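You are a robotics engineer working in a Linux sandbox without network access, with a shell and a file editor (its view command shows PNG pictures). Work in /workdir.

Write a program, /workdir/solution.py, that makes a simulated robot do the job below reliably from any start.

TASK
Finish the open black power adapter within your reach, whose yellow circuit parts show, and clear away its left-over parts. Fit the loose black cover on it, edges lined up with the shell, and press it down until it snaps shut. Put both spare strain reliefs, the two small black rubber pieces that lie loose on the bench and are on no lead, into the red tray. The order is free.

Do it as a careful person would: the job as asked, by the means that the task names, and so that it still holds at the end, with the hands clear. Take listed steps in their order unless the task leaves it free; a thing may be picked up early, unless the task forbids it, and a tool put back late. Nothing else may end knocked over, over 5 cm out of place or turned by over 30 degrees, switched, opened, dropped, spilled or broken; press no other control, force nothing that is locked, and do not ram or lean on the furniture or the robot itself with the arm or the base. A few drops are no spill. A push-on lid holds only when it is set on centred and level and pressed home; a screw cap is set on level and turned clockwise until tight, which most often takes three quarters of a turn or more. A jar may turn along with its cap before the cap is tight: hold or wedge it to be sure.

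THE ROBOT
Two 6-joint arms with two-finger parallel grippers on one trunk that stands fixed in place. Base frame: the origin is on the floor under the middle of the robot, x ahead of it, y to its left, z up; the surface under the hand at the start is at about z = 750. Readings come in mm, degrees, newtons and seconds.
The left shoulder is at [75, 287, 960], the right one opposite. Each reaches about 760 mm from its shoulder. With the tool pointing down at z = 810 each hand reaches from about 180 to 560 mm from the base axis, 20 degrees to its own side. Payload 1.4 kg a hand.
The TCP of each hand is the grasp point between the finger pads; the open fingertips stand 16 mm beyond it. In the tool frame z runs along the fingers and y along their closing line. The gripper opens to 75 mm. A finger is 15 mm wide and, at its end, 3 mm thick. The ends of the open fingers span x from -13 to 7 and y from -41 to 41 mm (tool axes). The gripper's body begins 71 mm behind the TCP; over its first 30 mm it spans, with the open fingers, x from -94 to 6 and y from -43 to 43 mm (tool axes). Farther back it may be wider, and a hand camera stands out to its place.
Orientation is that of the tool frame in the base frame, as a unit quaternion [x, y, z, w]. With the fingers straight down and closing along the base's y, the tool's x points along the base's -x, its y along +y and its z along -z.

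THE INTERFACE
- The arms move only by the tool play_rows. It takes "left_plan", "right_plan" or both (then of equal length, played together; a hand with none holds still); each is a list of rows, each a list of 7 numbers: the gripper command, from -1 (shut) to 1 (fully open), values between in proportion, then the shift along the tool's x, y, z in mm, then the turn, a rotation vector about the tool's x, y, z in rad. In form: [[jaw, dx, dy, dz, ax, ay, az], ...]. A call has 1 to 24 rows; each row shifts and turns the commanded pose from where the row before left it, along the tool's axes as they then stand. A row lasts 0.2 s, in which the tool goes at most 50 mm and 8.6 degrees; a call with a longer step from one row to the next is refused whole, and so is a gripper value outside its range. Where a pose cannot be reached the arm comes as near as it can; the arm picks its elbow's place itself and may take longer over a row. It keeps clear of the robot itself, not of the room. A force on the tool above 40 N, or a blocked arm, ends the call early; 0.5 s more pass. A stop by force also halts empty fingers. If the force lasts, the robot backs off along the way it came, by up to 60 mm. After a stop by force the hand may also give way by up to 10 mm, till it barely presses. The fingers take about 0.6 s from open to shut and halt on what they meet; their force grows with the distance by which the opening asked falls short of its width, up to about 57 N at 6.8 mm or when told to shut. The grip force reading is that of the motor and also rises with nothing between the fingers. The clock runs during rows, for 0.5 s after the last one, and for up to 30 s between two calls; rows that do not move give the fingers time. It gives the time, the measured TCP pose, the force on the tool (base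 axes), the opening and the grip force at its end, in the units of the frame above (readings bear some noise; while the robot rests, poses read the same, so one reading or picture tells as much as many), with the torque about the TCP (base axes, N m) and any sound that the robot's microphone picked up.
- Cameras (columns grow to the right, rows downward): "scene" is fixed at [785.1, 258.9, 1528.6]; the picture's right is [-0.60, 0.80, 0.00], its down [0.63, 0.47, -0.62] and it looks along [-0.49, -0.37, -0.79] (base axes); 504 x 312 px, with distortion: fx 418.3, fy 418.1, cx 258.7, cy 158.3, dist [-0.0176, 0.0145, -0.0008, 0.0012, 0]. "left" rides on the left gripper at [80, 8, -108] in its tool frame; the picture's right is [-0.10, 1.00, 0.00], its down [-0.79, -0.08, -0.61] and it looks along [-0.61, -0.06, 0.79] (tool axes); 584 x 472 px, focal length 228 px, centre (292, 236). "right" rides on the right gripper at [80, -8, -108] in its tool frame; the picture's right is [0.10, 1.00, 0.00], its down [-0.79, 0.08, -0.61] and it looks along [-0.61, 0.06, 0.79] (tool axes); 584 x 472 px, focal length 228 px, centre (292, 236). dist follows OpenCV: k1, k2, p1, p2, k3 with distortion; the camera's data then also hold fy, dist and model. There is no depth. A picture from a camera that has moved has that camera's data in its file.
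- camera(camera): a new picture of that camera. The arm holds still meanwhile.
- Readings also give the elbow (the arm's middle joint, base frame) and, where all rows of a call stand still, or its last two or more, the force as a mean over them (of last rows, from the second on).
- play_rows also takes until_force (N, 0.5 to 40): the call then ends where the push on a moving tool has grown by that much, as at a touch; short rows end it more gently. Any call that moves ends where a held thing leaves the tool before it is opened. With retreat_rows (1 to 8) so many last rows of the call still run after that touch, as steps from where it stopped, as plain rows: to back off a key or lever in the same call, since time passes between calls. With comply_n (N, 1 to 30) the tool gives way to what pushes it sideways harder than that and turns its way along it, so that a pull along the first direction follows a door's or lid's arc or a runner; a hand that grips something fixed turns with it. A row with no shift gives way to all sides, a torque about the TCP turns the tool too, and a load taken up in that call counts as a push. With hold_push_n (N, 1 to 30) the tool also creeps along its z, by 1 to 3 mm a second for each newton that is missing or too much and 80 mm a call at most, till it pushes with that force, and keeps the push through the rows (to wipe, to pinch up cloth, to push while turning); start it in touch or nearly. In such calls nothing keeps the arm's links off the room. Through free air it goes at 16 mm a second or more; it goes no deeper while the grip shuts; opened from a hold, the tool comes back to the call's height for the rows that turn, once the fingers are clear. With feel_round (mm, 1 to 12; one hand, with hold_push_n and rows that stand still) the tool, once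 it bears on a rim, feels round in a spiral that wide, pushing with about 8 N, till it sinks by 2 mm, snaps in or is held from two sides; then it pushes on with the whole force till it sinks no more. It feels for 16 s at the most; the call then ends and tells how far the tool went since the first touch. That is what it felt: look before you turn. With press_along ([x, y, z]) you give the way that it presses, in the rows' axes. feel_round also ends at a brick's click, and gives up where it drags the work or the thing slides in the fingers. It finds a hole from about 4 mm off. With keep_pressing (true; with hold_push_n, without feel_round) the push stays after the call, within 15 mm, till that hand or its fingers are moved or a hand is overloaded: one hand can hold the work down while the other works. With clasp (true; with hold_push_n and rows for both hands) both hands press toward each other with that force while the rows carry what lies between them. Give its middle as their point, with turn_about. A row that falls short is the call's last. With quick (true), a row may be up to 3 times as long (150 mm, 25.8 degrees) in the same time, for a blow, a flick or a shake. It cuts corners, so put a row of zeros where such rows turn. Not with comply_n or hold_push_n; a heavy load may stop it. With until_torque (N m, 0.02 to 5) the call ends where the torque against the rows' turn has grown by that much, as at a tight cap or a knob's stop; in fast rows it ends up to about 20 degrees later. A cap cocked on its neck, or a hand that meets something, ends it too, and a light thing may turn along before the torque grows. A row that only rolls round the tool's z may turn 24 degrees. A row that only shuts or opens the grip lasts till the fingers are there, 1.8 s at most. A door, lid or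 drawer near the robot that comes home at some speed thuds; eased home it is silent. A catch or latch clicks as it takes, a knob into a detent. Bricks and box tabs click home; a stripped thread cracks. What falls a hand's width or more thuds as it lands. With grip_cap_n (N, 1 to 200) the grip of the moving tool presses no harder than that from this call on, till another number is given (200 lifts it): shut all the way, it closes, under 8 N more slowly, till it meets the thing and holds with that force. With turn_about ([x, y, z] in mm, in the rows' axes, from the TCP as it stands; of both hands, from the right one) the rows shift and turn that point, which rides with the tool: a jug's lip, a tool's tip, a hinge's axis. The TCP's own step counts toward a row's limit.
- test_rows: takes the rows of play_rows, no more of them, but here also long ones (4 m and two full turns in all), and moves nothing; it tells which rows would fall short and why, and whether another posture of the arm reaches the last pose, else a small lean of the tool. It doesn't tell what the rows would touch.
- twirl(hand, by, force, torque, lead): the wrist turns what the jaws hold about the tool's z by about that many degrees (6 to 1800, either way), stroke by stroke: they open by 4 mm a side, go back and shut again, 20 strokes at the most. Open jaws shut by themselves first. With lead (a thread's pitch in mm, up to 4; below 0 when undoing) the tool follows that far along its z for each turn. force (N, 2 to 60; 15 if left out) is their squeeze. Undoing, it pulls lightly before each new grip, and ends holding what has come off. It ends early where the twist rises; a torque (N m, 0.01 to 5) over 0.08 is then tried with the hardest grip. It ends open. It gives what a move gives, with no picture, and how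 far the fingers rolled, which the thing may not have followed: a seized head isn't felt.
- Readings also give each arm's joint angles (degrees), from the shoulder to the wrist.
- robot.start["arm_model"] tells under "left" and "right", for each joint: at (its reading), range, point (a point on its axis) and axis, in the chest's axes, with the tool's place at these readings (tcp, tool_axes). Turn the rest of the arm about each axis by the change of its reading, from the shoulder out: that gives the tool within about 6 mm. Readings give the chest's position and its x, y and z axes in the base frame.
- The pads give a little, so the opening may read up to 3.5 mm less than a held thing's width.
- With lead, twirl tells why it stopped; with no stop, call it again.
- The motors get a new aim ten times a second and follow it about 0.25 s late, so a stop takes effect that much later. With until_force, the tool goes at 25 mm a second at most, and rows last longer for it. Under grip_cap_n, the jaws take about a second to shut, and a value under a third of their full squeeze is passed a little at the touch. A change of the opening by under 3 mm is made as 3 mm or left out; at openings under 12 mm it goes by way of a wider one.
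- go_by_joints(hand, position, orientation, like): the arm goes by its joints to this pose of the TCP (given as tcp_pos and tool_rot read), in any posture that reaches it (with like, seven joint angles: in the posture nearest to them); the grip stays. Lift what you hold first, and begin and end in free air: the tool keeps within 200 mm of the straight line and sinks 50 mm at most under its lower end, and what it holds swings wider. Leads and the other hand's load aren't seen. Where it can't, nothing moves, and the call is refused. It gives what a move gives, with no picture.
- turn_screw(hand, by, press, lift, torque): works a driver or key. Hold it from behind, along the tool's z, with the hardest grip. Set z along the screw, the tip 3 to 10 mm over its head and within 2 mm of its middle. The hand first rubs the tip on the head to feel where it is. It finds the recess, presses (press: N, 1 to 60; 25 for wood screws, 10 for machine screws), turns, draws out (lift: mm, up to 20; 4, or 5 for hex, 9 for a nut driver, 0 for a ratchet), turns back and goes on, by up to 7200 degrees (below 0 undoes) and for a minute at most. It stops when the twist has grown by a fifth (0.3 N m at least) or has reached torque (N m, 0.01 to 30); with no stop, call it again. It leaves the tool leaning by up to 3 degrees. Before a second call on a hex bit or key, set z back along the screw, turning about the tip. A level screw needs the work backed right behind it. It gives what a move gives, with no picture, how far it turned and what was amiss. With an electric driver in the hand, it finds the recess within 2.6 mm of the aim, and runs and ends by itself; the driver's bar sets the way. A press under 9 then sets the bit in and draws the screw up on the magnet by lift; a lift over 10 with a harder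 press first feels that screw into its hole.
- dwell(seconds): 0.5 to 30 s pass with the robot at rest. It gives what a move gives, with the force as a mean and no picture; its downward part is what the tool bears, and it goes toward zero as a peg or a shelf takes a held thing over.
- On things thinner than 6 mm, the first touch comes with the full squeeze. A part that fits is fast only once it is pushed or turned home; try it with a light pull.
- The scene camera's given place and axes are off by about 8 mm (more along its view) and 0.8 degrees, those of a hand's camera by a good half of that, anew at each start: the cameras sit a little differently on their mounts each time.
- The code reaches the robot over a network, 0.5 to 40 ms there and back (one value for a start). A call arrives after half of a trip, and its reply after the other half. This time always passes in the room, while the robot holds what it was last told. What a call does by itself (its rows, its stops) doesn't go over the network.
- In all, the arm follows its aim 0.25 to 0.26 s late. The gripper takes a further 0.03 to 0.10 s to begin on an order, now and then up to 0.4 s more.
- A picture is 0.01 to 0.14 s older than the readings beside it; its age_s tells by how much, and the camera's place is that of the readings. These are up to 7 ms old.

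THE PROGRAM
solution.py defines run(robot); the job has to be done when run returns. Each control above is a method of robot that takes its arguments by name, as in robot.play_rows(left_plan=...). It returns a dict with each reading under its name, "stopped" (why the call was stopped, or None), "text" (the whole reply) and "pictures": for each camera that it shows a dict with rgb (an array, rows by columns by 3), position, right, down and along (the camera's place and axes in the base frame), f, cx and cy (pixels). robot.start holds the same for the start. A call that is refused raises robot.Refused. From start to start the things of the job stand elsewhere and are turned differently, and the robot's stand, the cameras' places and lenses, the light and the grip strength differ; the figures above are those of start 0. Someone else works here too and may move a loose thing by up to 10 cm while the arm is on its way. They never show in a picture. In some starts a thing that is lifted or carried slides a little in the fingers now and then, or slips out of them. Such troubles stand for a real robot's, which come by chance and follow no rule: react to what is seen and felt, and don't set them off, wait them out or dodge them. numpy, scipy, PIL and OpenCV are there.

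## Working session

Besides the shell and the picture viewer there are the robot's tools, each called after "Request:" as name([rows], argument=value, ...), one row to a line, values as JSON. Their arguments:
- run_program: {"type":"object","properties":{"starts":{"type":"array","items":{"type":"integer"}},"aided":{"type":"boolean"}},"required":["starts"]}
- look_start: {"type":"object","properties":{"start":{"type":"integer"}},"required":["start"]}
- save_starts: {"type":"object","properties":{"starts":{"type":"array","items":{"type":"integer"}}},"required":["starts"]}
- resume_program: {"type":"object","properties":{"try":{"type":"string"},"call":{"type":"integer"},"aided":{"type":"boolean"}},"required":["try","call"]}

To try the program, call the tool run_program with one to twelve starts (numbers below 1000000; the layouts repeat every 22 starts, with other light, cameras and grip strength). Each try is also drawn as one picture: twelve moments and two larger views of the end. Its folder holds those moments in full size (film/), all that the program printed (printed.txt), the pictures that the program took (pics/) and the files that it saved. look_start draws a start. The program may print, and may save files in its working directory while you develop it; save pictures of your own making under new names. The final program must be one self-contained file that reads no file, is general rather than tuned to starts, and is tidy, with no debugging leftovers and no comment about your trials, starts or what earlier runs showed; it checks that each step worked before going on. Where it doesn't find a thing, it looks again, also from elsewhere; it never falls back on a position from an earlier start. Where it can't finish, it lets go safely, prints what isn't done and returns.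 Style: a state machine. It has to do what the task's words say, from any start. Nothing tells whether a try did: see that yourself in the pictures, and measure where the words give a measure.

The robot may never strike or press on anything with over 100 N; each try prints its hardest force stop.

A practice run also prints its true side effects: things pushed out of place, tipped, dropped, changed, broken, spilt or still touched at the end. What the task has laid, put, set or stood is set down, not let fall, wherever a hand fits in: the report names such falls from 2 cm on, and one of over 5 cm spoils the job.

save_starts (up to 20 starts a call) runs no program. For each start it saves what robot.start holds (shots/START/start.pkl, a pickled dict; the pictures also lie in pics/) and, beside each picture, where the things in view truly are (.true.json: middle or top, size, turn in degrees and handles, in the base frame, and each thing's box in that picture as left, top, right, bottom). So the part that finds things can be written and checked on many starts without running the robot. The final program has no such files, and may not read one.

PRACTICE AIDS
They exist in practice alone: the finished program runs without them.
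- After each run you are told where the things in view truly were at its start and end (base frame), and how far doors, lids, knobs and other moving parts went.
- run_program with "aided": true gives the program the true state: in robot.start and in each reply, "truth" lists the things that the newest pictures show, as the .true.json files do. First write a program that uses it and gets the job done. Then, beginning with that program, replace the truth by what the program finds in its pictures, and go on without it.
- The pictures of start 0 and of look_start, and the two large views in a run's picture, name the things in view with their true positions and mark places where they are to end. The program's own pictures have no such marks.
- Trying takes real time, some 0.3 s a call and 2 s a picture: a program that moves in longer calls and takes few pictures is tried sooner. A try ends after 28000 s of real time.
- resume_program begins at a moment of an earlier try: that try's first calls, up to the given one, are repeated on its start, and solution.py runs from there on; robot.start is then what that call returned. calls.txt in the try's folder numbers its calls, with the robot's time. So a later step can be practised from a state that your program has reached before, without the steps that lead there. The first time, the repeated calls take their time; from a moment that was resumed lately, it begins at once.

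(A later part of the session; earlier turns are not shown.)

```bash
cd /workdir; cat src/c_arm.py src/d_things.py
```

```text
# ---------------------------------------------------------------- the arms

class Arm:
    """One arm with its hand and camera. Poses given to it are true poses in the bench frame."""

    JOINTS = [0, 1, 3, 4, 5, 6]
    PLAY = np.array([0.17, 0.8, 0.38, 0.38, 0.22, 0.18])     # how far friction holds each joint back
    LEVER = np.array([9.0, 9.0, 5.0, 4.0, 3.0, 1.2])         # mm at the hand per degree
    STIFFNESS = np.radians([80.0, 80, 80, 10, 10, 10])       # N m per degree
    ELBOW_BENT = 30.0                                        # beyond this the arm is too nearly straight

    def __init__(self, robot, side):
        self.robot, self.side = robot, side
        start = robot.start
        model = start["arm_model"][side]
        self.zero, self.limits, self.pivots, self.axes = (
            np.array(model[key], float)[self.JOINTS] for key in ("at", "range", "point", "axis"))
        self.axes /= norm(self.axes, axis=1)[:, None]
        self.zero_tool = frame(Rotation.from_matrix(np.transpose(model["tool_axes"])).as_matrix(), model["tcp"])
        self.chest = frame(Rotation.from_matrix(np.transpose(start["chest axes"])).as_matrix(),
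                           start["chest position"])
        self.from_base = np.eye(4)
        self.error = np.zeros(6)          # from the pose that is read to the true one
        self.placed = False               # whether a picture has told that error yet
        self.jaw = 1.0
        self.note(start)
        self.aim = self.joints.copy()     # the joint angles that the motors are told
        self.sag = np.zeros(6)            # the lead of the aim at which a joint is pulled neither way
        self.play_width = self.PLAY.copy()
        self.way = np.zeros(6)            # the way that each joint last went
        self.nominal_mount = inv(self.read_pose) @ View(start["pictures"][side]).pose
        self.mount = self.nominal_mount

    # Kinematics

    def forward(self, joints):
        """The pose that is read at these joint angles, and its slopes by them."""
        link = self.from_base @ self.chest
        pivots, axes = np.zeros((6, 3)), np.zeros((6, 3))
        for k, rotation in enumerate(turn(self.axes * (joints - self.zero)[:, None])):
            pivots[k], axes[k] = apply(link, self.pivots[k]), link[:3, :3] @ self.axes[k]
            link = link @ frame(rotation, self.pivots[k] - rotation @ self.pivots[k])
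        pose = link @ self.zero_tool
        return pose, np.vstack([np.radians(np.cross(axes, pose[:3, 3] - pivots)).T, axes.T])

    def inverse(self, pose, joints):
        """Joint angles near the given ones at which that pose is read, and what is left over."""
        weight = np.array([1, 1, 1, 3, 3, 3.0])
        for _ in range(25):
            reached, slopes = self.forward(joints)
            miss, slopes = between(reached, pose) * weight, slopes * weight[:, None]
            if norm(miss) < 0.02:
                break
            step = np.linalg.solve(slopes.T @ slopes + 0.005 * np.eye(6), slopes.T @ miss)
            joints = np.clip(joints + step * min(1, 25 / max(abs(step).max(), 1e-9)), *self.limits.T)
            joints[2] = max(joints[2], 16.0)
        return joints, norm(miss)

    def to_read(self, pose):
        return nudged(pose, -self.error)

    def joints_for(self, pose, spare=0.0):
        """Joint angles for a true pose, or None where it is not within easy reach."""
        joints, miss = self.inverse(self.to_read(pose), np.array([30.0, 50, 60, 50, 90, 0]))
        margin = np.minimum(joints - self.limits[:, 0], self.limits[:, 1] - joints).min()
        return joints if miss < 0.3 and joints[2] > self.ELBOW_BENT + spare and margin > 3 + spare / 2 else None

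    # Readings

    def note(self, reply):
        self.reply = reply
        joints = np.array(reply[self.side + "_joint angles"], float)[self.JOINTS]
        pose, slopes = self.forward(joints)
        # The angles are read in tenths of a degree; the tool's position is read more finely.
        rest = apply(self.from_base, reply[self.side + "_tcp_pos"]) - pose[:3, 3]
        self.joints = joints + np.linalg.pinv(slopes[:3]) @ rest
        self.read_pose = self.forward(self.joints)[0]
        self.opening = reply[self.side + "_width"]
        self.force = self.from_base[:3, :3] @ reply[self.side + "_ft_force"]

    def use_bench(self, bench):
        self.from_base = inv(bench)
        self.note(self.reply)

    @property
    def pose(self):
        return nudged(self.read_pose, self.error)

    @property
    def touching(self):
        """Whether the hand bears on something below it."""
        return self.force[2] > 3.0

    # Motion

    def play(self, path, still=0, **options):
        """Send the aim through these joint angles; tells whether the arm went the whole way."""
        rows, last = [], self.forward(self.aim)[0]
        for joints in path:
            pose = self.forward(joints)[0]
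            rows.append([self.jaw, *map(float, apply(inv(last), pose[:3, 3])),
                         *map(float, Rotation.from_matrix(last[:3, :3].T @ pose[:3, :3]).as_rotvec())])
            last = pose
        rows += [[self.jaw] + [0.0] * 6] * still
        for first in range(0, len(rows), 24):
            reply = self.robot.play_rows(**{self.side + "_plan": rows[first:first + 24]}, **options)
            self.note(reply)
            if reply["stopped"] or "out of reach" in reply["text"]:
                self.aim = self.joints.copy()
                return False
        if len(path):
            self.aim = path[-1]
        return True

    def path_to(self, goal, pace, straight=True):
        """Joint angles, a row apart, from the present aim to the goal."""
        start, end = self.forward(self.aim)[0], self.forward(goal)[0]
        way = between(start, end)
        swing = 0 if straight else np.max(abs(goal - self.aim) * self.LEVER)
        count = int(max(norm(way[:3]), swing, norm(way[3:]) * 5) / pace) + 1
        path = []
        for share in np.arange(1, count) / count:
            joints = self.aim + share * (goal - self.aim)
            path.append(self.inverse(nudged(start, share * way), joints)[0] if straight else joints)
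        return path + [goal]

    def drive(self, goal, pace, straight=True, **options):
        """Go to these joint angles, aiming each past its goal by what friction will hold it back."""
        before = self.joints
        way = np.sign(goal - before)
        lead = self.sag + way * self.play_width
        if not self.play(self.path_to(goal + lead, pace, straight), **options):
            return False
        if self.touching:
            return True
        surprise = self.aim - self.joints - lead
        went = (self.joints - before) * way > 0.1
        surprise = np.where(went | (surprise * way > 0), surprise, 0)
        turned = (way == -self.way) & (abs(goal - before) < 6)
        self.play_width = np.clip(self.play_width + 0.3 * turned * way * surprise, 0.4 * self.PLAY, 2 * self.PLAY)
        self.sag += np.where(turned, 0.3, 0.6) * surprise
        self.way = way
        return True

    def move(self, pose, pace=20.0, straight=True, **options):
        goal = self.inverse(self.to_read(pose), self.joints)[0] if straight else self.joints_for(pose, -8)
        return goal is not None and self.drive(goal, pace, straight, **options)

    def step_to(self, pose, **options):
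        """A short step to the pose's height that makes up half of the other misses, since each step scatters."""
        return self.move(nudged(self.pose, between(self.pose, pose) * [0.5, 0.5, 1, 0.5, 0.5, 0.5]), 10.0, **options)

    def settle(self, pose, slack=(1.5, 1.5, 2.5), pace=20.0):
        """Go to the pose and correct until the readings agree with it within the slack (x, y, z)."""
        slack = np.r_[slack, 1.0, 1.0, 1.0]
        if not self.move(pose, pace):
            return False
        for _ in range(5):
            miss = between(self.pose, pose)
            if np.all(abs(miss) < slack) or not self.move(nudged(self.pose, 0.65 * miss), pace):
                break
        return np.all(abs(between(self.pose, pose)) < 3 * slack)

    def push(self, force, joints, **options):
        """From these joint angles, aim each joint as far ahead as it takes to push with that force."""
        slopes = self.forward(joints)[1][:3] / np.radians(1) / 1000
        lead = slopes.T @ force / self.STIFFNESS
        return self.play(self.path_to(joints + self.sag + lead, 8.0, straight=False), still=2, **options)

    def set_opening(self, opening, **options):
        self.jaw = float(np.clip(2 * opening / FULL_OPENING - 1, -1, 1))
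        return self.play([], still=3, **options)

    # Sight

    def view_of(self, picture):
        view = View(picture)
        view.pose = self.mount
        for part in hand_parts(self.opening):
            view.hidden |= view.silhouette(part, 3 if self.mount is not self.nominal_mount else 12)
        view.pose = self.from_base @ View(picture).pose
        return view

    def place(self, view):
        """Place a view by the bench's edges, and learn from it how far the readings are off."""
        near, wide = np.array([3, 0, 3, 1, 1, 1.0]), np.array([12, 0, 9, 3, 3, 3.0])
        fits = [fit_bench(view, self.pose, self.mount, near)] if self.placed else []
        for spread in (near * 1.5, wide):
            if not fits or max(share for _, share in fits) < 0.55:
                fits.append(fit_bench(view, align_bench(view, self.pose, self.mount, spread), self.mount, spread))
        tool, share = max(fits, key=lambda fit: fit[1])
        view.placed = share > 0.35
        if view.placed:
            self.error, self.placed = between(self.read_pose, tool), True
        view.pose = self.pose @ self.mount
        view.balance()
        return view

    def look(self):
        return self.place(self.view_of(self.robot.camera(camera=self.side)["pictures"][self.side]))


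# -------------------------------------------------------------- the things

def yellow(rgb):
    r, g, b = np.moveaxis(rgb, -1, 0)
    return (g > 0.85 * r) & (g < 1.2 * r) & (g - b > 0.2 * g) & (g > 110)


def black(rgb):
    r, g, b = np.moveaxis(rgb, -1, 0)
    return (r < 180) & (r - b < 0.2 * r + 8) & (g - (r + b) / 2 < 0.06 * g + 6)


def redness(rgb):
    r, g, b = np.moveaxis(rgb, -1, 0)
    return 255 * ramp((r - np.maximum(1.3 * g, b)) / (r + 20), 0.15, 0.35)


def opened(mask, size):
    return cv2.morphologyEx(mask.astype(np.uint8), cv2.MORPH_OPEN, disk(size)) > 0


def closed(mask, size):
    return cv2.morphologyEx(mask.astype(np.uint8), cv2.MORPH_CLOSE, disk(size)) > 0


def long_axis(blob):
    """The middle of a blob's least rectangle, the yaw of its long side, and its sides."""
    middle, sides, angle = cv2.minAreaRect(blob.astype(np.float32))
    return np.array(middle), wrapped(angle + 90 * (sides[1] > sides[0]), 180), sorted(sides, reverse=True)


def footprint(pose, points, margin=0.0):
    """Which of the points (x, y) lie on a case at that pose."""
    local = abs((points - pose[:2, 3]) @ pose[:2, :2])
    return (local[..., 0] < CASE_LENGTH / 2 + margin) & (local[..., 1] < CASE_WIDTH / 2 + margin)


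def within_reach(spot, bench):
    return norm(apply(bench, [*spot[:2], 0])[:2]) < 780


def shell_clutter(view, shell):
    """Pixels at which the circuit parts, the lead and the boards' white face break the shell's outline."""
    parts = box((-46, 48), (-25, 25), (SHELL_HEIGHT, PARTS_HEIGHT))
    lead = box((-74, -48), LEAD_EXIT + np.array([-6.5, 4.5]), (12, 22))
    face = box([BOARDS_NEAR], shell[1, 3] + np.array([-80, 80]), (BENCH_Z, BOARD_Z))
    return view.silhouette(apply(shell, parts), 1) | view.silhouette(apply(shell, lead), 1) | view.silhouette(face, 3)


def fit_shell(view, shell, spread, coarse=None, hidden=0):
    """Fit the open shell; spread and coarse are given as x, y, yaw."""
    def level(steps):
        return None if steps is None else [steps[0], steps[1], 0, 0, 0, steps[2]]

    if coarse is not None:
        shell, _ = fit_shape(view, SHELL, shell, level(spread), level(coarse), hidden | shell_clutter(view, shell))
    pixels, normals = line_normals(view, apply(shell, LIP), shell[:3, 1], shell[:3, 0])
    seen = view.shows(pixels, hidden) & (apply(inv(shell), view.pose[:3, 3])[0] < -68)
    return fit_shape(view, SHELL, shell, level(spread), None, hidden | shell_clutter(view, shell),
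                     inner=(LIP[seen], normals[seen]))


def find_shell(view, bench):
    """The open adapter's pose, found by its yellow transformer, or None."""
    tops, rims = TopView(view, BOARD_Z + 30), TopView(view, BOARD_Z + 12)
    case = cv2.GaussianBlur(np.float32(woodiness(rims.rgb) < 0.5) * (rims.rgb[..., 0] < 120), (0, 0), 2)
    band = rounded_box(CASE_LENGTH, CASE_WIDTH, 6, [(0, 3)])[:, :2]
    band = np.vstack([band * share + np.roll(band, 1, axis=0) * (1 - share) for share in np.linspace(0, 1, 9)])
    found = []
    for blob in tops.blobs(opened(closed(yellow(tops.rgb), 3), 11)):
        if not 450 < len(blob) < 2200 or not within_reach(blob.mean(axis=0), bench):
            continue
        poses = [flat(*blob.mean(axis=0), BOARD_Z, yaw) @ flat(-TRANSFORMER[0], -TRANSFORMER[1], 0, 0)
                 for yaw in range(-88, 90, 4)]

        def fit(pose):
            inside, outside = ((band * scale @ pose[:2, :2].T + pose[:2, 3] - rims.origin)[:, ::-1]
                               for scale in (1, [1.25, 1.45]))
            return np.mean(sample(case, inside) - sample(case, outside))

        found.append(fit_shell(view, max(poses, key=fit), [5, 5, 3], [4, 4, 3]))
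    return max(found, key=lambda fit: fit[1]) if found else (None, 0.0)


def find_cases(view, bench, shape, shell=None):
    """Smooth black boxes of the adapter's size that lie flat on the bench: poses and supports, the best first."""
    top = TopView(view, BOARD_Z + shape[:, 2].max() - 4)
    mask = black(top.rgb)
    if shell is not None:
        mask &= sample(view.silhouette(apply(shell, OPEN_ADAPTER)), top.pixels) == 0
    found = []
    for blob in top.blobs(opened(closed(mask, 3), 37)):
        middle, yaw, _ = long_axis(blob)
        if 2500 < len(blob) < 14000 and within_reach(middle, bench):
            ground = surface_height(middle[0] + np.linspace(-30, 30, 7)).max()
            found.append(fit_shape(view, shape, flat(*middle, ground, yaw), [5, 5, 1, 1, 1, 3], [7, 7, 0, 0, 0, 5]))
    return sorted(found, key=lambda fit: -fit[1])


def find_tray(view, bench):
    """The red tray's pose and its support."""
    top = TopView(view, TRAY_RIM_Z, xs=(-220, 400))
    blobs = [blob for blob in top.blobs(closed(redness(top.rgb) > 128, 15))
             if len(blob) > 12000 and within_reach(blob.mean(axis=0), bench)]
    if not blobs:
        return None, 0.0
    middle, yaw, _ = long_axis(blobs[0])
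    image = np.float32(255 - redness(view.rgb * view.gain))
    fits = [fit_shape(view, TRAY, flat(*middle, BENCH_Z, yaw + quarter), [9, 9, 3, 0, 0, 5], [14, 14, 0, 0, 0, 7],
                      image=image) for quarter in (0, 90)]
    return max(fits, key=lambda fit: fit[1])
```

```bash
cd /workdir/dev; for f in build.sh logtail.py xlib.py x5.py x8.py x9.py off.py t7.py mont.py; do echo "=== $f"; cat $f; done
```

```text
=== build.sh
#!/bin/bash
# build.sh [tail file]
cd /workdir
cat src/[a-h]_*.py > dev/main.py
if [ -n "$1" ]; then cat dev/main.py dev/$1 dev/logtail.py > solution.py; else cp dev/main.py solution.py; fi
python3 -m py_compile solution.py && wc -l solution.py
=== logtail.py


# ---- development only
import pickle as _pickle, traceback as _tb
np.set_printoptions(precision=1, suppress=True, linewidth=200)
class _Logged:
    def __init__(self, robot):
        self._robot, self.start, self.Refused, self.log = robot, robot.start, robot.Refused, [("start", {}, robot.start)]
    def __getattr__(self, name):
        def call(**kw):
            reply = getattr(self._robot, name)(**kw)
            self.log.append((name, kw, reply))
            extra = [l for l in reply["text"].split("\n") if not l.startswith(("left_", "right_", "chest", "clock", "left joints", "right joints", "taken", "went by"))]
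            if extra: print("   #%d %s:" % (len(self.log) - 1, name), " | ".join(extra)[:300])
            return reply
        return call
_run = run
def run(robot):
    logged = _Logged(robot)
    try:
        _run(logged)
    except Exception:
        print(_tb.format_exc())
    finally:
        _pickle.dump(logged.log, open("log.pkl", "wb"))
=== xlib.py
def P(p): return np.r_[p[:3,3], Rotation.from_matrix(p[:3,:3]).as_rotvec(degrees=True)]
def restore(robot, run, name, first, last):
    V, *rest = _pickle.load(open(f'/workdir/runs/{run}/{name}.pkl', 'rb'))
    arm = Arm.__new__(Arm); vars(arm).update(V); arm.robot = robot
    L = _pickle.load(open(f'/workdir/runs/{run}/log.pkl', 'rb')); c = arm.forward(arm.aim)[0]
    for n, k, r in L[first + 1:last + 1]:
        if n == 'camera': continue
        arm.note(r)
        for row in k[arm.side + '_plan']: c = c @ frame(Rotation.from_rotvec(row[4:]).as_matrix(), row[1:4]); arm.jaw = row[0]
        if r['stopped']: c = arm.read_pose
    arm.aim = arm.inverse(c, arm.joints)[0]
    return arm, *rest
def save(robot, name, arm, *rest):
    print('CALL', name, len(robot.log) - 1)
    _pickle.dump(({k: v for k, v in vars(arm).items() if k != 'robot'}, *rest), open(name + '.pkl', 'wb'))
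def truth(robot, names=('strain relief', 'closed power adapter', 'adapter cover')):
    T = {t['name']: t for t in robot.log[-1][2].get('truth', [])}
    return ' '.join('%s t%d %s' % (np.int32(T[n]['centre']), T[n]['tilt'], np.int32(T[n]['foot_top_z'])) for n in names if n in T)
def wire(robot):
    for t in robot.log[-1][2].get('truth', []):
        if t['name'] == 'output wire':
            a = [u for u in robot.log[-1][2]['truth'] if u['name'] == 'closed power adapter'][0]
            return np.int32(apply(inv(flat(*a['centre'][:2], 756, a['yaw'] + 90)), t['corners']).round()).tolist(), t['top_z'] - 756
=== x5.py
def P(p): return np.r_[p[:3,3], Rotation.from_matrix(p[:3,:3]).as_rotvec(degrees=True)]
PAD = np.array([-3.0, 0, 10])
def cover_hold(lean, forward=0.0):
    axes = pointing(0, lean)
    low = (axes @ [6, 0, TIP_Z])[2]
    return frame(axes, [forward - (axes @ PAD)[0], 0, 3.5 - low])
def save(robot, name, arm, *rest):
    print('CALL', name, len(robot.log) - 1)
    _pickle.dump(({k: v for k, v in vars(arm).items() if k != 'robot'}, *rest), open(name + '.pkl', 'wb'))
def run(robot):
    left, right = Arm(robot, "left"), Arm(robot, "right")
    pics = robot.start["pictures"]
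    bench = find_bench(View(pics["scene"]), [a.view_of(pics[a.side]) for a in (left, right)])
    for a in (left, right): a.use_bench(bench)
    arm = left
    views = [arm.place(arm.view_of(pics["left"]))]
    for x, y, z, lean in ((-190, 0, 930, 0), (-130, 60, 930, 10), (-60, 50, 900, 20)):
        arm.move(frame(pointing(0, lean), [x, y, z]), 40, straight=False)
        views.append(arm.look())
    arm.mount, sup = fit_mount(views, arm.nominal_mount, arm.opening)
    v = arm.look()
    shell, s1 = find_shell(v, bench); cover, s2 = find_cases(v, bench, COVER, shell)[0]
    print('shell', P(shell), s1, 'cover', P(cover), s2)
    for lean in range(10, 50, 3):
        hold = cover_hold(lean)
        if all(arm.joints_for(p @ hold, 15) is not None for p in (cover, raised(shell, 17), raised(shell, 60))): break
    print('lean', lean)
    for h in (50, 25):
        arm.settle(raised(cover @ hold, h))
        v = arm.look()
        c, s2 = fit_shape(v, COVER, cover, [5, 5, 1, .5, .5, 3], [3, 5, 0, 0, 0, 2])
        arm.error[1] -= c[1, 3] - cover[1, 3]
        cover = flat(c[0, 3], cover[1, 3], BOARD_Z, yaw_of(c))
    arm.move(raised(cover @ hold, 10), 8)
    for h in (6, 3, 0): arm.step_to(raised(cover @ hold, h))
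    arm.set_opening(0, grip_cap_n=40)
    v = arm.look(); c, s2 = fit_shape(v, COVER, cover, [5, 5, 1, .5, .5, 3]); print('grip', arm.opening, between(c @ hold, arm.pose))
    held = inv(arm.pose) @ c
    arm.move(raised(arm.pose, 45), 10)
    def look(spread, coarse=None):
        nonlocal held, shell
        v = arm.look(); c, s2 = fit_shape(v, COVER, arm.pose @ held, [2, 1, 2, .5, 3, .5]); slip = P(inv(arm.pose @ held) @ c); held = inv(arm.pose) @ c
        sh, s1 = fit_shell(v, shell, spread, coarse, hidden=v.silhouette(apply(c, COVER), 3))
        print('  look slip', slip[[0, 2, 4]], '%.2f' % s2, 'shell', between(shell, sh)[[0, 1, 5]], '%.2f' % s1, 'rel', P(inv(sh) @ c))
        if s1 > 0.4: shell = sh
    look([.5, 4, .3], [0, 5, 0])
    arm.move(raised(shell, 52) @ inv(held), 15)
    arm.move(raised(shell, 40) @ inv(held), 10)
    look([.5, 4, .3], [0, 4, 0])
    arm.step_to(raised(shell, 37) @ inv(held))
    save(robot, 'above', arm, held, shell)
    for h in (35, 33, 31, 29, 27, 25, 24, 23, 22, 21, 20, 19, 18, 17, 16, 15):
        arm.step_to(raised(shell, h) @ inv(held)); print(h, P(inv(shell) @ arm.pose @ held), arm.force)
        if h in (29, 24): look([.5, 2, .3])
        if arm.force[2] > 3.5: break
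    look([.5, 2, .3])
    save(robot, 'touch', arm, held, shell)
    q = arm.joints.copy()
    for n in (5, 10, 15, 20, 25, 30):
        arm.push([0, 0, -n], q); print(n, P(inv(shell) @ arm.pose @ held), arm.force, arm.reply['left_wrist_torque']); look([.5, 2, .3])
    arm.push([0, 0, -2], arm.joints.copy()); arm.set_opening(75); arm.aim = arm.joints.copy(); arm.move(raised(arm.pose, 50)); arm.look()
=== x8.py
def P(p): return np.r_[p[:3,3], Rotation.from_matrix(p[:3,:3]).as_rotvec(degrees=True)]
def restore(robot, run, name, first, last):
    V, *rest = _pickle.load(open(f'/workdir/runs/{run}/{name}.pkl', 'rb'))
    arm = Arm.__new__(Arm); vars(arm).update(V); arm.robot = robot
    L = _pickle.load(open(f'/workdir/runs/{run}/log.pkl', 'rb')); c = arm.forward(arm.aim)[0]
    for n, k, r in L[first + 1:last + 1]:
        if n == 'camera': continue
        arm.note(r)
        for row in k[arm.side + '_plan']: c = c @ frame(Rotation.from_rotvec(row[4:]).as_matrix(), row[1:4]); arm.jaw = row[0]
        if r['stopped']: c = arm.read_pose
    arm.aim = arm.inverse(c, arm.joints)[0]
    return arm, *rest
def save(robot, name, arm, *rest):
    print('CALL', name, len(robot.log) - 1)
    _pickle.dump(({k: v for k, v in vars(arm).items() if k != 'robot'}, *rest), open(name + '.pkl', 'wb'))
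def truth(robot, names=('strain relief', 'closed power adapter', 'adapter cover')):
    T = {t['name']: t for t in robot.log[-1][2].get('truth', [])}
    return ' '.join('%s t%d %s' % (np.int32(T[n]['centre']), T[n]['tilt'], np.int32(T[n]['foot_top_z'])) for n in names if n in T)
def wire(robot, arm, shell):
    for t in robot.log[-1][2].get('truth', []):
        if t['name'] == 'output wire':
            a = [u for u in robot.log[-1][2]['truth'] if u['name'] == 'closed power adapter'][0]
            return apply(inv(flat(*a['centre'][:2], 756, a['yaw'] + 90)), t['corners']).round().tolist(), t['top_z'] - 756
def run(robot):
    left, right = Arm(robot, "left"), Arm(robot, "right")
    pics = robot.start["pictures"]
    bench = find_bench(View(pics["scene"]), [a.view_of(pics[a.side]) for a in (left, right)])
    for a in (left, right): a.use_bench(bench)
    arm = left
    views = [arm.place(arm.view_of(pics["left"]))]
    for x, y, z, lean in ((-190, 0, 930, 0), (-130, 60, 930, 10), (-60, 50, 900, 20)):
        arm.move(frame(pointing(0, lean), [x, y, z]), 40, straight=False)
        views.append(arm.look())
    arm.mount, sup = fit_mount(views, arm.nominal_mount, arm.opening)
    v = arm.look()
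    shell, s1 = find_shell(v, bench); cover, s2 = find_cases(v, bench, COVER, shell)[0]
    for lean in range(0, 50, 3):
        at = lambda h, y=5: shell @ frame(pointing(0, lean), [-42, y, h]) @ frame(np.eye(3), [-6, 0, -16])
        if arm.joints_for(at(20), 15) is not None and arm.joints_for(at(60), 15) is not None: break
    print('lean', lean)
    def look():
        nonlocal shell
        v = arm.look(); sh, s = fit_shell(v, shell, [2, 4, 1], [1, 4, 0]); print('  shell', between(shell, sh)[[0, 1, 5]], round(s, 2), 'tip', apply(inv(sh) @ arm.pose, [6, 0, 16]), wire(robot, arm, shell))
        if s > .4: shell = sh
    for h in (60, 38):
        arm.settle(at(h)); look()
    for h in (30, 25, 22.5): arm.step_to(at(h))
    look()
    for _ in range(8):
        z = apply(inv(shell) @ arm.pose, [6, 0, 16])[2]
        if 18.9 < z < 20.5: break
        arm.step_to(at(19.7))
    look()
    save(robot, 'low', arm, shell, cover, lean)
    for w in (58, 52, 46):
        arm.set_opening(w, grip_cap_n=10); print(arm.opening); look()
        arm.set_opening(75); look()
    arm.move(raised(arm.pose, 30)); look()
    arm.move(at(50, -35)); look()
    arm.move(at(50, 55)); look()
    save(robot, 'end', arm, shell, cover, lean)
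=== x9.py
def P(p): return np.r_[p[:3,3], Rotation.from_matrix(p[:3,:3]).as_rotvec(degrees=True)]
def restore(robot, run, name, first, last):
    V, *rest = _pickle.load(open(f'/workdir/runs/{run}/{name}.pkl', 'rb'))
    arm = Arm.__new__(Arm); vars(arm).update(V); arm.robot = robot
    L = _pickle.load(open(f'/workdir/runs/{run}/log.pkl', 'rb')); c = arm.forward(arm.aim)[0]
    for n, k, r in L[first + 1:last + 1]:
        if n == 'camera': continue
        arm.note(r)
        for row in k[arm.side + '_plan']: c = c @ frame(Rotation.from_rotvec(row[4:]).as_matrix(), row[1:4]); arm.jaw = row[0]
        if r['stopped']: c = arm.read_pose
    arm.aim = arm.inverse(c, arm.joints)[0]
    return arm, *rest
def save(robot, name, arm, *rest):
    print('CALL', name, len(robot.log) - 1)
    _pickle.dump(({k: v for k, v in vars(arm).items() if k != 'robot'}, *rest), open(name + '.pkl', 'wb'))
def truth(robot, names=('strain relief', 'closed power adapter', 'adapter cover')):
    T = {t['name']: t for t in robot.log[-1][2].get('truth', [])}
    return ' '.join('%s t%d %s' % (np.int32(T[n]['centre']), T[n]['tilt'], np.int32(T[n]['foot_top_z'])) for n in names if n in T)
def wire(robot):
    for t in robot.log[-1][2].get('truth', []):
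        if t['name'] == 'output wire':
            a = [u for u in robot.log[-1][2]['truth'] if u['name'] == 'closed power adapter'][0]
            return np.int32(apply(inv(flat(*a['centre'][:2], 756, a['yaw'] + 90)), t['corners']).round()).tolist(), t['top_z'] - 756
def run(robot):
    arm, shell, cover, lean = restore(robot, '022_start3', 'low', 18, 18)
    def look(t=''):
        nonlocal shell
        v = arm.look(); sh, s = fit_shell(v, shell, [2, 4, 1], [1, 4, 0]); print(t, 'shell', between(shell, sh)[[0, 1, 5]], round(s, 2), 'tip', apply(inv(sh) @ arm.pose, [6, -37.5, 16]), wire(robot))
        if s > .4: shell = sh
    print(arm.sag, arm.aim - arm.joints)
    q = arm.joints.copy()
    arm.play([q + arm.sag]); look('relax')
    for d in (.9, 1.3, 1.7, 2.1):
        arm.play(arm.path_to(q + arm.sag + [d, 0, 0, 0, 0, 0], 3, straight=False)); look(d)
    arm.play(arm.path_to(q + arm.sag, 3, straight=False)); look('back')
    arm.move(raised(arm.pose, 30)); look()
    save(robot, 'end', arm, shell, cover, lean)
=== off.py
from main import *
import pickle,json,time,sys
from mont import mont
np.set_printoptions(precision=1,suppress=True,linewidth=200)
class R: pass
def true_bench(T):
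    B=flat(0,0,0,-45); ad=[t['centre'] for t in T if t['name']=='closed power adapter'][0]
    return flat((apply(inv(B),ad)[0]+16.2)*2**.5,0,0,-45)
def tpose(T,name,B):
    return [np.r_[apply(inv(B),t['centre']),wrapped(t['yaw']+90+45,360),t['tilt']] for t in T if t['name']==name]
def start_views(s):
    r=R(); r.start=pickle.load(open(f'../shots/{s}/start.pkl','rb'))
    arms=[Arm(r,h) for h in ('left','right')]
    T=[t for c in ('scene','left','right') for t in json.load(open(f'../shots/{s}/pics/000_{c}.true.json'))['things']]
    T=list({(t['name'],tuple(t['centre'])):t for t in T}.values())
    B=find_bench(View(r.start['pictures']['scene']),[a.view_of(r.start['pictures'][a.side]) for a in arms])
    for a in arms: a.use_bench(B)
    return B,T,[a.place(a.view_of(r.start['pictures'][a.side])) for a in arms]+[scene_view(r.start['pictures']['scene'],B)]
def old_views(run):
    L=pickle.load(open(f'../runs/{run}/log.pkl','rb')); r=R(); r.start=L[0][2]
    arms={h:Arm(r,h) for h in ('left','right')}; T=r.start['truth']
    B=true_bench(T)
    for a in arms.values(): a.use_bench(B)
    out=[]
    for t,k,rep in L:
        if t=='shot':
            a=arms[k[0]]; a.note(rep); v=a.place(a.view_of(rep['pictures'][k[0]])); v.tag=k; v.error=a.error; out.append(v)
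    return B,T,out
def bgr(x): return np.clip(x,0,255).astype(np.uint8)[:,:,::-1].copy()
def draw(im,v,shape,pose,col=(255,0,255),sc=1,hidden=0):
    p,_=outline(v,shape,pose); px=v.project(apply(pose,p))
    for q in px[v.shows(px,hidden)]: cv2.circle(im,tuple(np.round((q+.5)*sc-.5).astype(int)),0,col,-1)
def P(p): return np.r_[p[:3,3], Rotation.from_matrix(p[:3,:3]).as_rotvec(degrees=True)]
def run_views(run, side='left', pre=None, mount=None):
    """all pictures of one arm in a logged run, placed"""
    L=pickle.load(open(f'../runs/{run}/log.pkl','rb'))
    if pre: L=pickle.load(open(f'../runs/{pre[0]}/log.pkl','rb'))[:pre[1]+1]+L[1:]
    r=R(); r.start=L[0][2]; arms=[Arm(r,h) for h in ('left','right')]; pics=r.start['pictures']
    B=find_bench(View(pics['scene']),[a.view_of(pics[a.side]) for a in arms]); a=arms[side=='right']; a.use_bench(B)
    out=[a.place(a.view_of(pics[side]))]; out[0].call=0
    for i,(n,k,rep) in enumerate(L[1:],1):
        if n!='camera': a.note(rep)
        elif k['camera']==side:
            v=a.place(a.view_of(rep['pictures'][side])); v.call=i; v.tool=a.pose; v.opening=a.opening; v.error=a.error; out.append(v)
            if len(out)==4: a.mount=fit_mount(out,a.nominal_mount,a.opening)[0]
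    return B,out
def line(im,v,pts,col,sc):
    px=(v.project(pts)+.5)*sc-.5
    for q in px: cv2.circle(im,tuple(np.round(q).astype(int)),1,col,-1)
def dense(ring,n=3.):
    out=[]
    for a,b in zip(ring,np.roll(ring,-1,0)):
        k=max(1,int(norm(b-a)/n)); out+=[a+(b-a)*t/k for t in range(k)]
    return np.array(out)
def zoom(v,pts,sc,gain=1.5,pad=8):
    px=v.project(pts); lo=np.maximum(px.min(0)-pad,0).astype(int); hi=(px.max(0)+pad).astype(int)
    im=cv2.resize(bgr(255*(v.rgb/255*gain)**.8),None,fx=sc,fy=sc,interpolation=cv2.INTER_CUBIC)
    return im,np.s_[lo[1]*sc:hi[1]*sc,lo[0]*sc:hi[0]*sc]
=== t7.py
from off import *
g,V=pickle.load(open('cal4.pkl','rb'))
ps=flat(g['sx'],0,756,g['syaw'])
def top(v,ps,h,sc=9,xs=(-60,-10),ys=(-38,2)):
    X,Y=np.mgrid[xs[0]:xs[1]:1/sc,ys[0]:ys[1]:1/sc]; px=v.project(apply(ps,np.dstack([X,Y,0*X+h]))).astype(np.float32)
    im=bgr(255*(np.clip(cv2.remap(v.rgb,px[...,0],px[...,1],cv2.INTER_CUBIC),0,255)/255*1.5)**.7)
    for x in range(xs[0],xs[1],10):
        for y in range(-30,ys[1],10): cv2.circle(im,((y-ys[0])*sc,(x-xs[0])*sc),2,(0,0,255),-1)
    return im
if __name__=='__main__':
    ims=[];lab=[]
    for k in (0,5,6,8,14,19,20,22):
        ims.append(top(V[k],ps,21)); lab.append(str(apply(inv(ps),V[k].pose[:3,3]).round()))
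    for run in ('016_start3','010_start0'):
        try:
            B,W=run_views(run)
            for v in W[4:]:
                sh,s=find_shell(v,B)
                if s>.6: ims.append(top(v,sh,21)); lab.append(run); break
        except Exception as e: print(e)
    mont(ims,'../view/m.png',5,1,lab)
=== mont.py
import cv2,sys,numpy as np
def mont(ims,out,cols=3,scale=1,labels=None):
    h=max(i.shape[0] for i in ims); w=max(i.shape[1] for i in ims)
    L=[]
    for k,i in enumerate(ims):
        c=np.zeros((h,w,3),np.uint8); c[:i.shape[0],:i.shape[1]]=i
        if scale!=1: c=cv2.resize(c,None,fx=scale,fy=scale,interpolation=cv2.INTER_CUBIC if scale>1 else cv2.INTER_AREA)
        if labels: cv2.putText(c,str(labels[k]),(5,18),0,0.55,(0,255,255),2)
        L.append(c)
    while len(L)%cols: L.append(np.zeros_like(L[0]))
    cv2.imwrite(out,np.vstack([np.hstack(L[i:i+cols]) for i in range(0,len(L),cols)]))
if __name__=='__main__':
    fs=sys.argv[3:]
    mont([cv2.imread(f) for f in fs],'/workdir/view/m.png',int(sys.argv[1]),float(sys.argv[2]),[f.split('/')[-1] for f in fs])
```

```bash
cd /workdir; cat runs/022_start3/printed.txt | cut -c1-300 | head -60; cat runs/024_start3/printed.txt | cut -c1-400 | head -60; ls runs/024_start3 runs/024_start3/pics | head -60; cat shots/3/pics/*scene*.true.json | head -c 5000
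```

```text
lean 6
  shell [ 0.1  0.1 -0.5] 0.88 tip [-42.    3.6  62. ] ([[-33.0, -25.0, 19.0], [-31.0, -15.0, 9.0], [-48.0, -16.0, 17.0], [-39.0, -28.0, 22.0]], 22.0)
  shell [-0.1  1.8 -0.1] 0.88 tip [-40.8   4.   38.9] ([[-33.0, -25.0, 19.0], [-31.0, -15.0, 9.0], [-48.0, -16.0, 17.0], [-39.0, -28.0, 22.0]], 22.0)
  shell [-0.   0.1  0.2] 0.89 tip [-41.7   3.9  22.2] ([[-33.0, -25.0, 19.0], [-31.0, -15.0, 9.0], [-48.0, -16.0, 17.0], [-39.0, -28.0, 22.0]], 22.0)
  shell [ 0.   0.3 -0. ] 0.91 tip [-41.1   4.1  20.2] ([[-33.0, -25.0, 19.0], [-31.0, -15.0, 9.0], [-48.0, -16.0, 17.0], [-39.0, -28.0, 22.0]], 22.0)
CALL low 18
58.3
  shell [ 0.6  2.5 -1.4] 0.97 tip [-45.6  -0.1  13.5] ([[-33.0, -24.0, 20.0], [-31.0, -14.0, 9.0], [-47.0, -16.0, 18.0], [-40.0, -28.0, 22.0]], 23.0)
  shell [-0.2 -1.1 -0.1] 1.0 tip [-45.3  -0.1  13.5] ([[-33.0, -24.0, 19.0], [-30.0, -15.0, 9.0], [-47.0, -16.0, 17.0], [-40.0, -28.0, 21.0]], 22.0)
58.3
  shell [ 0.  -0.1 -0.1] 1.0 tip [-45.4  -0.1  13.4] ([[-33.0, -24.0, 19.0], [-31.0, -14.0, 9.0], [-47.0, -16.0, 17.0], [-40.0, -28.0, 21.0]], 22.0)
  shell [-0.   0.  -0.1] 1.0 tip [-45.3  -0.2  13.3] ([[-33.0, -24.0, 19.0], [-31.0, -14.0, 9.0], [-47.0, -16.0, 17.0], [-40.0, -28.0, 21.0]], 22.0)
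58.1
  shell [ 0.  -0.1 -0.1] 1.0 tip [-45.5  -0.1  13.5] ([[-33.0, -24.0, 19.0], [-31.0, -14.0, 9.0], [-47.0, -16.0, 17.0], [-40.0, -28.0, 21.0]], 22.0)
  shell [-0.1  0.1 -0. ] 1.0 tip [-45.4  -0.2  13.4] ([[-33.0, -24.0, 19.0], [-31.0, -14.0, 9.0], [-47.0, -16.0, 17.0], [-40.0, -28.0, 21.0]], 22.0)
  shell [ 0.  -0.9 -0.1] 0.9 tip [-46.3  -0.5  42.3] ([[-33.0, -24.0, 19.0], [-31.0, -14.0, 9.0], [-47.0, -16.0, 17.0], [-40.0, -28.0, 21.0]], 22.0)
  shell [ 0.  -0.5  0.2] 0.88 tip [-44.2 -32.1  45.2] ([[-33.0, -24.0, 19.0], [-31.0, -14.0, 9.0], [-47.0, -16.0, 17.0], [-40.0, -28.0, 21.0]], 22.0)
  shell [ 4.8  0.8 -0.1] 0.28 tip [-45.9  53.9  53.4] ([[-33.0, -24.0, 19.0], [-31.0, -14.0, 9.0], [-47.0, -16.0, 17.0], [-40.0, -28.0, 21.0]], 22.0)
CALL end 36
[ 0.  -0.4  0.5 -0.4  0.1 -0.3] [-0.1  0.4  1.2 -0.9 -0.1 -0.3]
relax shell [-0.  -0.2 -0. ] 0.89 tip [-43.8 -33.5  18.7] ([[-33, -25, 19], [-31, -15, 9], [-48, -16, 17], [-39, -28, 22]], 22.0)
0.9 shell [-0.1 -2.5 -0. ] 0.9 tip [-42.5 -34.2  18.8] ([[-33, -25, 19], [-31, -15, 9], [-48, -16, 17], [-39, -28, 22]], 22.0)
1.3 shell [ 0.  -0.3 -0.1] 0.96 tip [-41.1 -37.9  18.3] ([[-33, -25, 19], [-31, -15, 9], [-48, -16, 17], [-39, -28, 22]], 22.0)
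1.7 shell [ 0.   0.1 -0. ] 0.98 tip [-41.3 -41.8  18.4] ([[-33, -25, 19], [-31, -15, 9], [-48, -16, 17], [-39, -28, 22]], 22.0)
2.1 shell [-0.  -0.3 -0.1] 1.0 tip [-40.9 -45.6  16.9] ([[-33, -25, 19], [-31, -15, 9], [-47, -17, 17], [-39, -28, 22]], 22.0)
back shell [0.  3.4 0.2] 0.95 tip [-41.3 -34.3  19.4] ([[-33, -24, 19], [-32, -14, 9], [-48, -16, 17], [-40, -28, 22]], 22.0)
 shell [-0.  -1.   0.1] 0.89 tip [-40.4 -33.6  50.6] ([[-33, -24, 19], [-32, -14, 9], [-48, -16, 17], [-40, -28, 22]], 22.0)
CALL end 14
runs/024_start3:
calls.txt
end.pkl
film
film.png
log.pkl
pics
printed.txt
solution.py

runs/024_start3/pics:
021_left.json
021_left.png
023_left.json
023_left.png
025_left.json
025_left.png
027_left.json
027_left.png
029_left.json
029_left.png
032_left.json
032_left.png
034_left.json
034_left.png
036_left.json
036_left.png
{"time_s": 0.0, "things": [{"name": "closed power adapter", "centre": [489.0, 14.0, 772.0], "size": [58.0, 104.0, 32.0], "yaw": -133.0, "tilt": 0, "foot_top_z": [756.0, 788.0], "box": [246, 214, 299, 249]}, {"name": "spare strain relief", "centre": [322.0, -55.0, 754.0], "size": [10.0, 21.0, 10.0], "yaw": -36.0, "tilt": 9, "foot_top_z": [748.0, 761.0], "box": [289, 162, 294, 171]}, {"name": "red reject tray", "centre": [559.0, -168.0, 775.0], "size": [200.0, 150.0, 50.0], "yaw": -123.0, "tilt": 0, "foot_top_z": [750.0, 800.0], "box": [139, 155, 233, 258]}, {"name": "spare strain relief", "centre": [404.0, -131.0, 760.0], "size": [10.0, 21.0, 10.0], "yaw": -50.0, "tilt": 9, "foot_top_z": [754.0, 767.0], "box": [242, 167, 246, 177]}, {"name": "white rag", "centre": [220.0, -131.0, 762.0], "corners": [[252.0, -194.0, 764.0], [297.0, -78.0, 764.0], [138.0, -41.0, 742.0], [146.0, -196.0, 757.0]], "top_z": 795.0, "own_corners": [[306.0, -111.0, 760.0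], [252.0, -137.0, 753.0], [191.0, -226.0, 758.0], [138.0, -41.0, 742.0]], "lies_open": 0.49, "box": [262, 95, 337, 152]}, {"name": "output lead", "centre": [420.0, 99.0, 756.0], "corners": [[428.0, 48.0, 773.0], [446.0, 153.0, 754.0], [446.0, 153.0, 754.0], [417.0, 59.0, 764.0]], "top_z": 774.0, "box": [304, 217, 340, 255]}, {"name": "strain relief", "centre": [435.0, 41.0, 773.0], "size": [10.0, 21.0, 10.0], "yaw": -133.0, "tilt": 0, "foot_top_z": [769.0, 778.0], "box": [293, 216, 304, 222]}, {"name": "white rag", "centre": [366.0, -364.0, 764.0], "corners": [[363.0, -448.0, 755.0], [446.0, -328.0, 755.0], [365.0, -242.0, 751.0], [255.0, -400.0, 756.0]], "top_z": 794.0, "own_corners": [[446.0, -328.0, 755.0], [387.0, -353.0, 751.0], [265.0, -423.0, 753.0], [365.0, -242.0, 751.0]], "lies_open": 0.4, "box": [157, 86, 220, 144]}, {"name": "coiled lead", "centre": [471.0, 180.0, 755.0], "size": [76.0, 21.0, 10.0], "yaw": 47.0, "tilt": 0, "foot_top_z": [750.0, 760.0], "box": [337, 255, 353, 290]}, {"name": "plug lead", "centre": [496.0, 226.0, 752.0], "corners": [[469.0, 188.0, 754.0], [532.0, 257.0, 755.0], [532.0, 257.0, 755.0], [468.0, 193.0, 753.0]], "top_z": 755.0, "box": [350, 275, 364, 321]}, {"name": "adapter cover", "centre": [559.0, 78.0, 765.0], "size": [58.0, 104.0, 19.0], "yaw": -135.0, "tilt": 0, "foot_top_z": [756.0, 775.0], "box": [250, 257, 307, 294]}, {"name": "barrel plug", "centre": [547.0, 260.0, 755.0], "size": [10.0, 28.0, 24.0], "yaw": -135.0, "tilt": 90, "foot_top_z": [750.0, 760.0]}]}
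```

```bash
cd /workdir/dev; python3 t7.py; cat ../runs/019_start3/printed.txt | cut -c1-260 | head -40; cat ../runs/020_start3/printed.txt | cut -c1-260 | head -40; cat ../runs/021_start3/printed.txt | cut -c1-260 | head -40
```

```text
'left'
  high rel [-0.7  1.3 32.5  0.3 -0.1  0.3] F 3.2 shell [-15.9   2. ] [([489.0, 14.0, 772.0], 0), ([435.0, 41.0, 773.0], 0)]
  up rel [-1.7  0.5 23.7  0.1 -0.2 -0.1] F -1.4 shell [-15.9   2. ] [([489.0, 14.0, 772.0], 0), ([435.0, 41.0, 773.0], 0)]
  22 rel [-1.7 -0.7 24.4  0.   0.2 -0.1] F 0.2 shell [-15.9   2. ] [([488.0, 14.0, 772.0], 0), ([435.0, 41.0, 773.0], 0)]
  20 rel [-0.2  0.1 23.6  0.  -0.2 -0.1] F 1.5 shell [-15.9   2. ] [([488.0, 14.0, 772.0], 0), ([435.0, 41.0, 773.0], 0)]
  18 rel [ 3.2  0.1 22.6  0.2 -1.  -0.1] F 3.5 shell [-16.   2.] [([488.0, 14.0, 772.0], 0), ([436.0, 41.0, 774.0], 10)]
  high rel [-1.2 -0.5 28.9  0.2 -0.  -0.1] F 1.2 shell [-16.2   2. ] [([488.0, 14.0, 772.0], 0), ([435.0, 41.0, 773.0], 0)]
  up rel [-0.7 -0.2 25.2  0.1 -0.1 -0.1] F 0.7 shell [-16.2   2. ] [([488.0, 14.0, 772.0], 0), ([435.0, 41.0, 773.0], 0)]
  22 rel [ 0.1 -0.8 23.4  0.2 -0.4 -0.1] F 1.0 shell [-16.2   2. ] [([488.0, 14.0, 772.0], 0), ([435.0, 41.0, 773.0], 0)]
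  20 rel [ 0.8 -0.4 23.3  0.2 -0.5 -0.1] F 1.5 shell [-16.2   2. ] [([488.0, 14.0, 772.0], 0), ([435.0, 41.0, 773.0], 0)]
  18 rel [ 3.  -0.3 22.7  0.2 -1.  -0.1] F 3.8 shell [-16.2   2. ] [([488.0, 14.0, 772.0], 0), ([435.0, 41.0, 774.0], 9)]
  high rel [ 0.3 -1.  29.4 -0.  -0.2 -0.1] F 2.4 shell [-16.3   2. ] [([488.0, 14.0, 772.0], 0), ([435.0, 41.0, 773.0], 0)]
  up rel [-0.7  0.2 24.   0.   0.1  0.1] F -0.1 shell [-16.3   2. ] [([488.0, 14.0, 772.0], 0), ([435.0, 41.0, 773.0], 0)]
  22 rel [ 0.7 -0.3 23.6  0.1 -0.2 -0. ] F 3.2 shell [-16.3   2. ] [([488.0, 14.0, 772.0], 0), ([435.0, 41.0, 773.0], 0)]
  high rel [-0.7 -0.5 29.   0.2 -0.2 -0.1] F 0.4 shell [-16.6   2. ] [([488.0, 14.0, 772.0], 0), ([435.0, 41.0, 773.0], 0)]
  up rel [-1.8 -0.3 25.1  0.1  0.5 -0.1] F 0.3 shell [-16.6   2. ] [([488.0, 14.0, 772.0], 0), ([435.0, 41.0, 773.0], 0)]
  22 rel [-0.5 -0.1 24.9  0.1  0.2 -0.1] F 1.4 shell [-16.6   2. ] [([488.0, 14.0, 772.0], 0), ([435.0, 41.0, 773.0], 0)]
  20 rel [ 1.3 -0.1 23.5  0.2 -0.4 -0.1] F 2.9 shell [-16.5   2. ] [([488.0, 14.0, 772.0], 0), ([435.0, 41.0, 773.0], 0)]
  18 rel [ 3.6  0.1 22.2  0.3 -1.  -0.1] F 5.5 shell [-16.6   2. ] [([488.0, 14.0, 772.0], 0), ([435.0, 41.0, 774.0], 10)]
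CALL 61
5 rel [-3.6 -2.  25.1  0.1  0.7  0. ] F 1.4 shell [-16.6   2. ] [([487.0, 14.0, 772.0], 0), ([434.0, 42.0, 774.0], 0)]
10 rel [-3.6 -2.2 24.9  0.1  0.4  0. ] F 7.0 shell [-16.6   2. ] [([487.0, 14.0, 772.0], 0), ([434.0, 42.0, 774.0], 0)]
15 rel [-3.5 -2.4 23.5  0.1 -1.2  0.1] F 10.6 shell [-16.6   2. ] [([487.0, 14.0, 772.0], 0), ([434.0, 42.0, 773.0], 1)]
20 rel [-3.5 -2.8 23.3  0.1 -1.5  0.1] F 15.2 shell [-16.6   2. ] [([487.0, 14.0, 772.0], 0), ([434.0, 42.0, 773.0], 1)]
25 rel [-3.5 -2.9 23.2  0.2 -1.6  0.1] F 19.8 shell [-16.6   2. ] [([487.0, 14.0, 772.0], 0), ([434.0, 42.0, 773.0], 2)]
30 rel [-3.6 -3.2 23.2  0.2 -1.6  0.1] F 24.7 shell [-16.6   2. ] [([487.0, 14.0, 772.0], 0), ([434.0, 42.0, 772.0], 3)]
10 rel [-3.6 -2.  23.4  0.2 -1.5  0.1] F 6.5 shell [-16.6   2. ] [([487.0, 14.0, 772.0], 0), ([434.0, 42.0, 773.0], 3)]
0 rel [-1.  -1.2 25.1  0.3 -1.9  0.1] F -1.5 shell [-16.6   2. ] [([487.0, 14.0, 772.0], 0), ([434.0, 42.0, 773.0], 0)]
[-19.    0.2 776.1   0.3  -0.3   2.1] 0.7590361445783133
lean 9
1 [ 2.2  0.4  1.4  0.3 -0.5 -0. ] [11.2  2.9  4.8] [434  43 773] t1 [768 778] [487  14 772] t0 [756 788] [487  14 785] t1 [775 795]
5 [ 1.8  0.4  1.2  0.3 -0.4 -0. ] [-6.6 -0.6  1.5] [434  43 773] t1 [769 778] [487  14 772] t0 [756 788] [487  15 785] t1 [775 795]
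10 [ 1.8  0.4  0.8  0.6 -0.4 -0.1] [4.4 1.7 8.3] [434  43 773] t4 [768 778] [487  14 772] t0 [756 788] [487  15 785] t1 [775 795]
15 [ 1.7  0.3  0.6  0.6 -0.5 -0. ] [ 3.   0.8 13.4] [434  43 773] t4 [768 778] [487  14 772] t0 [756 788] [487  15 785] t1 [775 795]
   #15 play_rows: heard: snap
20 [ 1.9  0.2 -0.3  0.7 -0.3 -0. ] [-3.3 -1.1 16.6] [434  42 773] t7 [767 778] [487  14 772] t0 [756 788] [487  15 784] t1 [774 794]
25 [ 2.   0.4 -0.5  0.9 -0.4 -0.1] [-1.9 -1.3 20.6] [434  42 773] t11 [767 778] [487  15 772] t0 [756 788] [487  15 784] t0 [774 794]
30 [ 2.   0.2 -0.6  1.  -0.5 -0.1] [-2.  -0.1 25.3] [434  42 773] t12 [767 778] [487  15 772] t0 [756 788] [487  15 784] t0 [774 794]
10 [ 2.   0.6 -0.2  0.9 -0.2 -0.1] [-5.6 -1.2  7.6] [434  42 773] t13 [767 778] [487  15 772] t0 [756 788] [487  15 784] t0 [774 794]
   #23 play_rows: heard: pop
0 [ 3.2  0.2  3.   0.8 -0.5 -0.1] [-1.6 -0.4 -1.2] [434  42 773] t0 [769 778] [487  15 772] t0 [756 788] [487  14 785] t1 [775 796]
[434  42 773] t0 [769 778] [487  15 772] t0 [756 788] [487  14 785] t1 [775 796]
[-0.1  1.9 32.6  0.3 -0.1  0.3] -> [435  41 773] t0 [769 778] [489  13 772] t0 [756 788] [489  13 785] t2 [774 797]
[ 0.5 -2.2 24.2 -0.  -0.1  0. ] -> [436  41 774] t1 [769 779] [489  14 772] t0 [756 788] [495   9 784] t1 [774 795]
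[-0.   0.3 24.  -0.   0.1 -0.2] -> [429  45 774] t0 [769 778] [483  18 772] t0 [756 788] [488  14 784] t1 [774 795]
[-1.1 -0.2 21.4  0.1  0.1 -0.2] -> [429  46 774] t0 [769 778] [483  19 772] t0 [756 788] [488  15 784] t1 [774 795]
[ 1.6  0.1 29.2  0.2  0.1 -0.1] -> [429  46 774] t2 [769 779] [483  19 772] t0 [756 788] [490  13 789] t7 [773 804]
[ 1.3 -0.6 27.7  0.  -0.6  0. ] -> [429  46 774] t2 [769 779] [483  18 772] t0 [756 788] [488  13 784] t1 [774 795]
[ 0.1 -0.1 24.6 -0.1  0.  -0.2] -> [425  50 774] t2 [769 779] [478  23 772] t0 [756 788] [485  18 784] t1 [774 795]
[-1.  -0.4 23.8 -0.  -0.4 -0. ] -> [425  50 774] t2 [769 779] [479  22 772] t0 [756 788] [485  17 784] t1 [774 795]
[-0.   0.1 24.  -0.1 -1.  -0.2] -> [425  50 774] t1 [769 778] [479  22 772] t0 [756 788] [487  16 789] t7 [773 804]
[ 0.2 -0.6 24.6 -0.   0.7 -0.1] -> [426  50 774] t1 [769 778] [479  22 772] t0 [756 788] [489  13 788] t7 [773 804]
```

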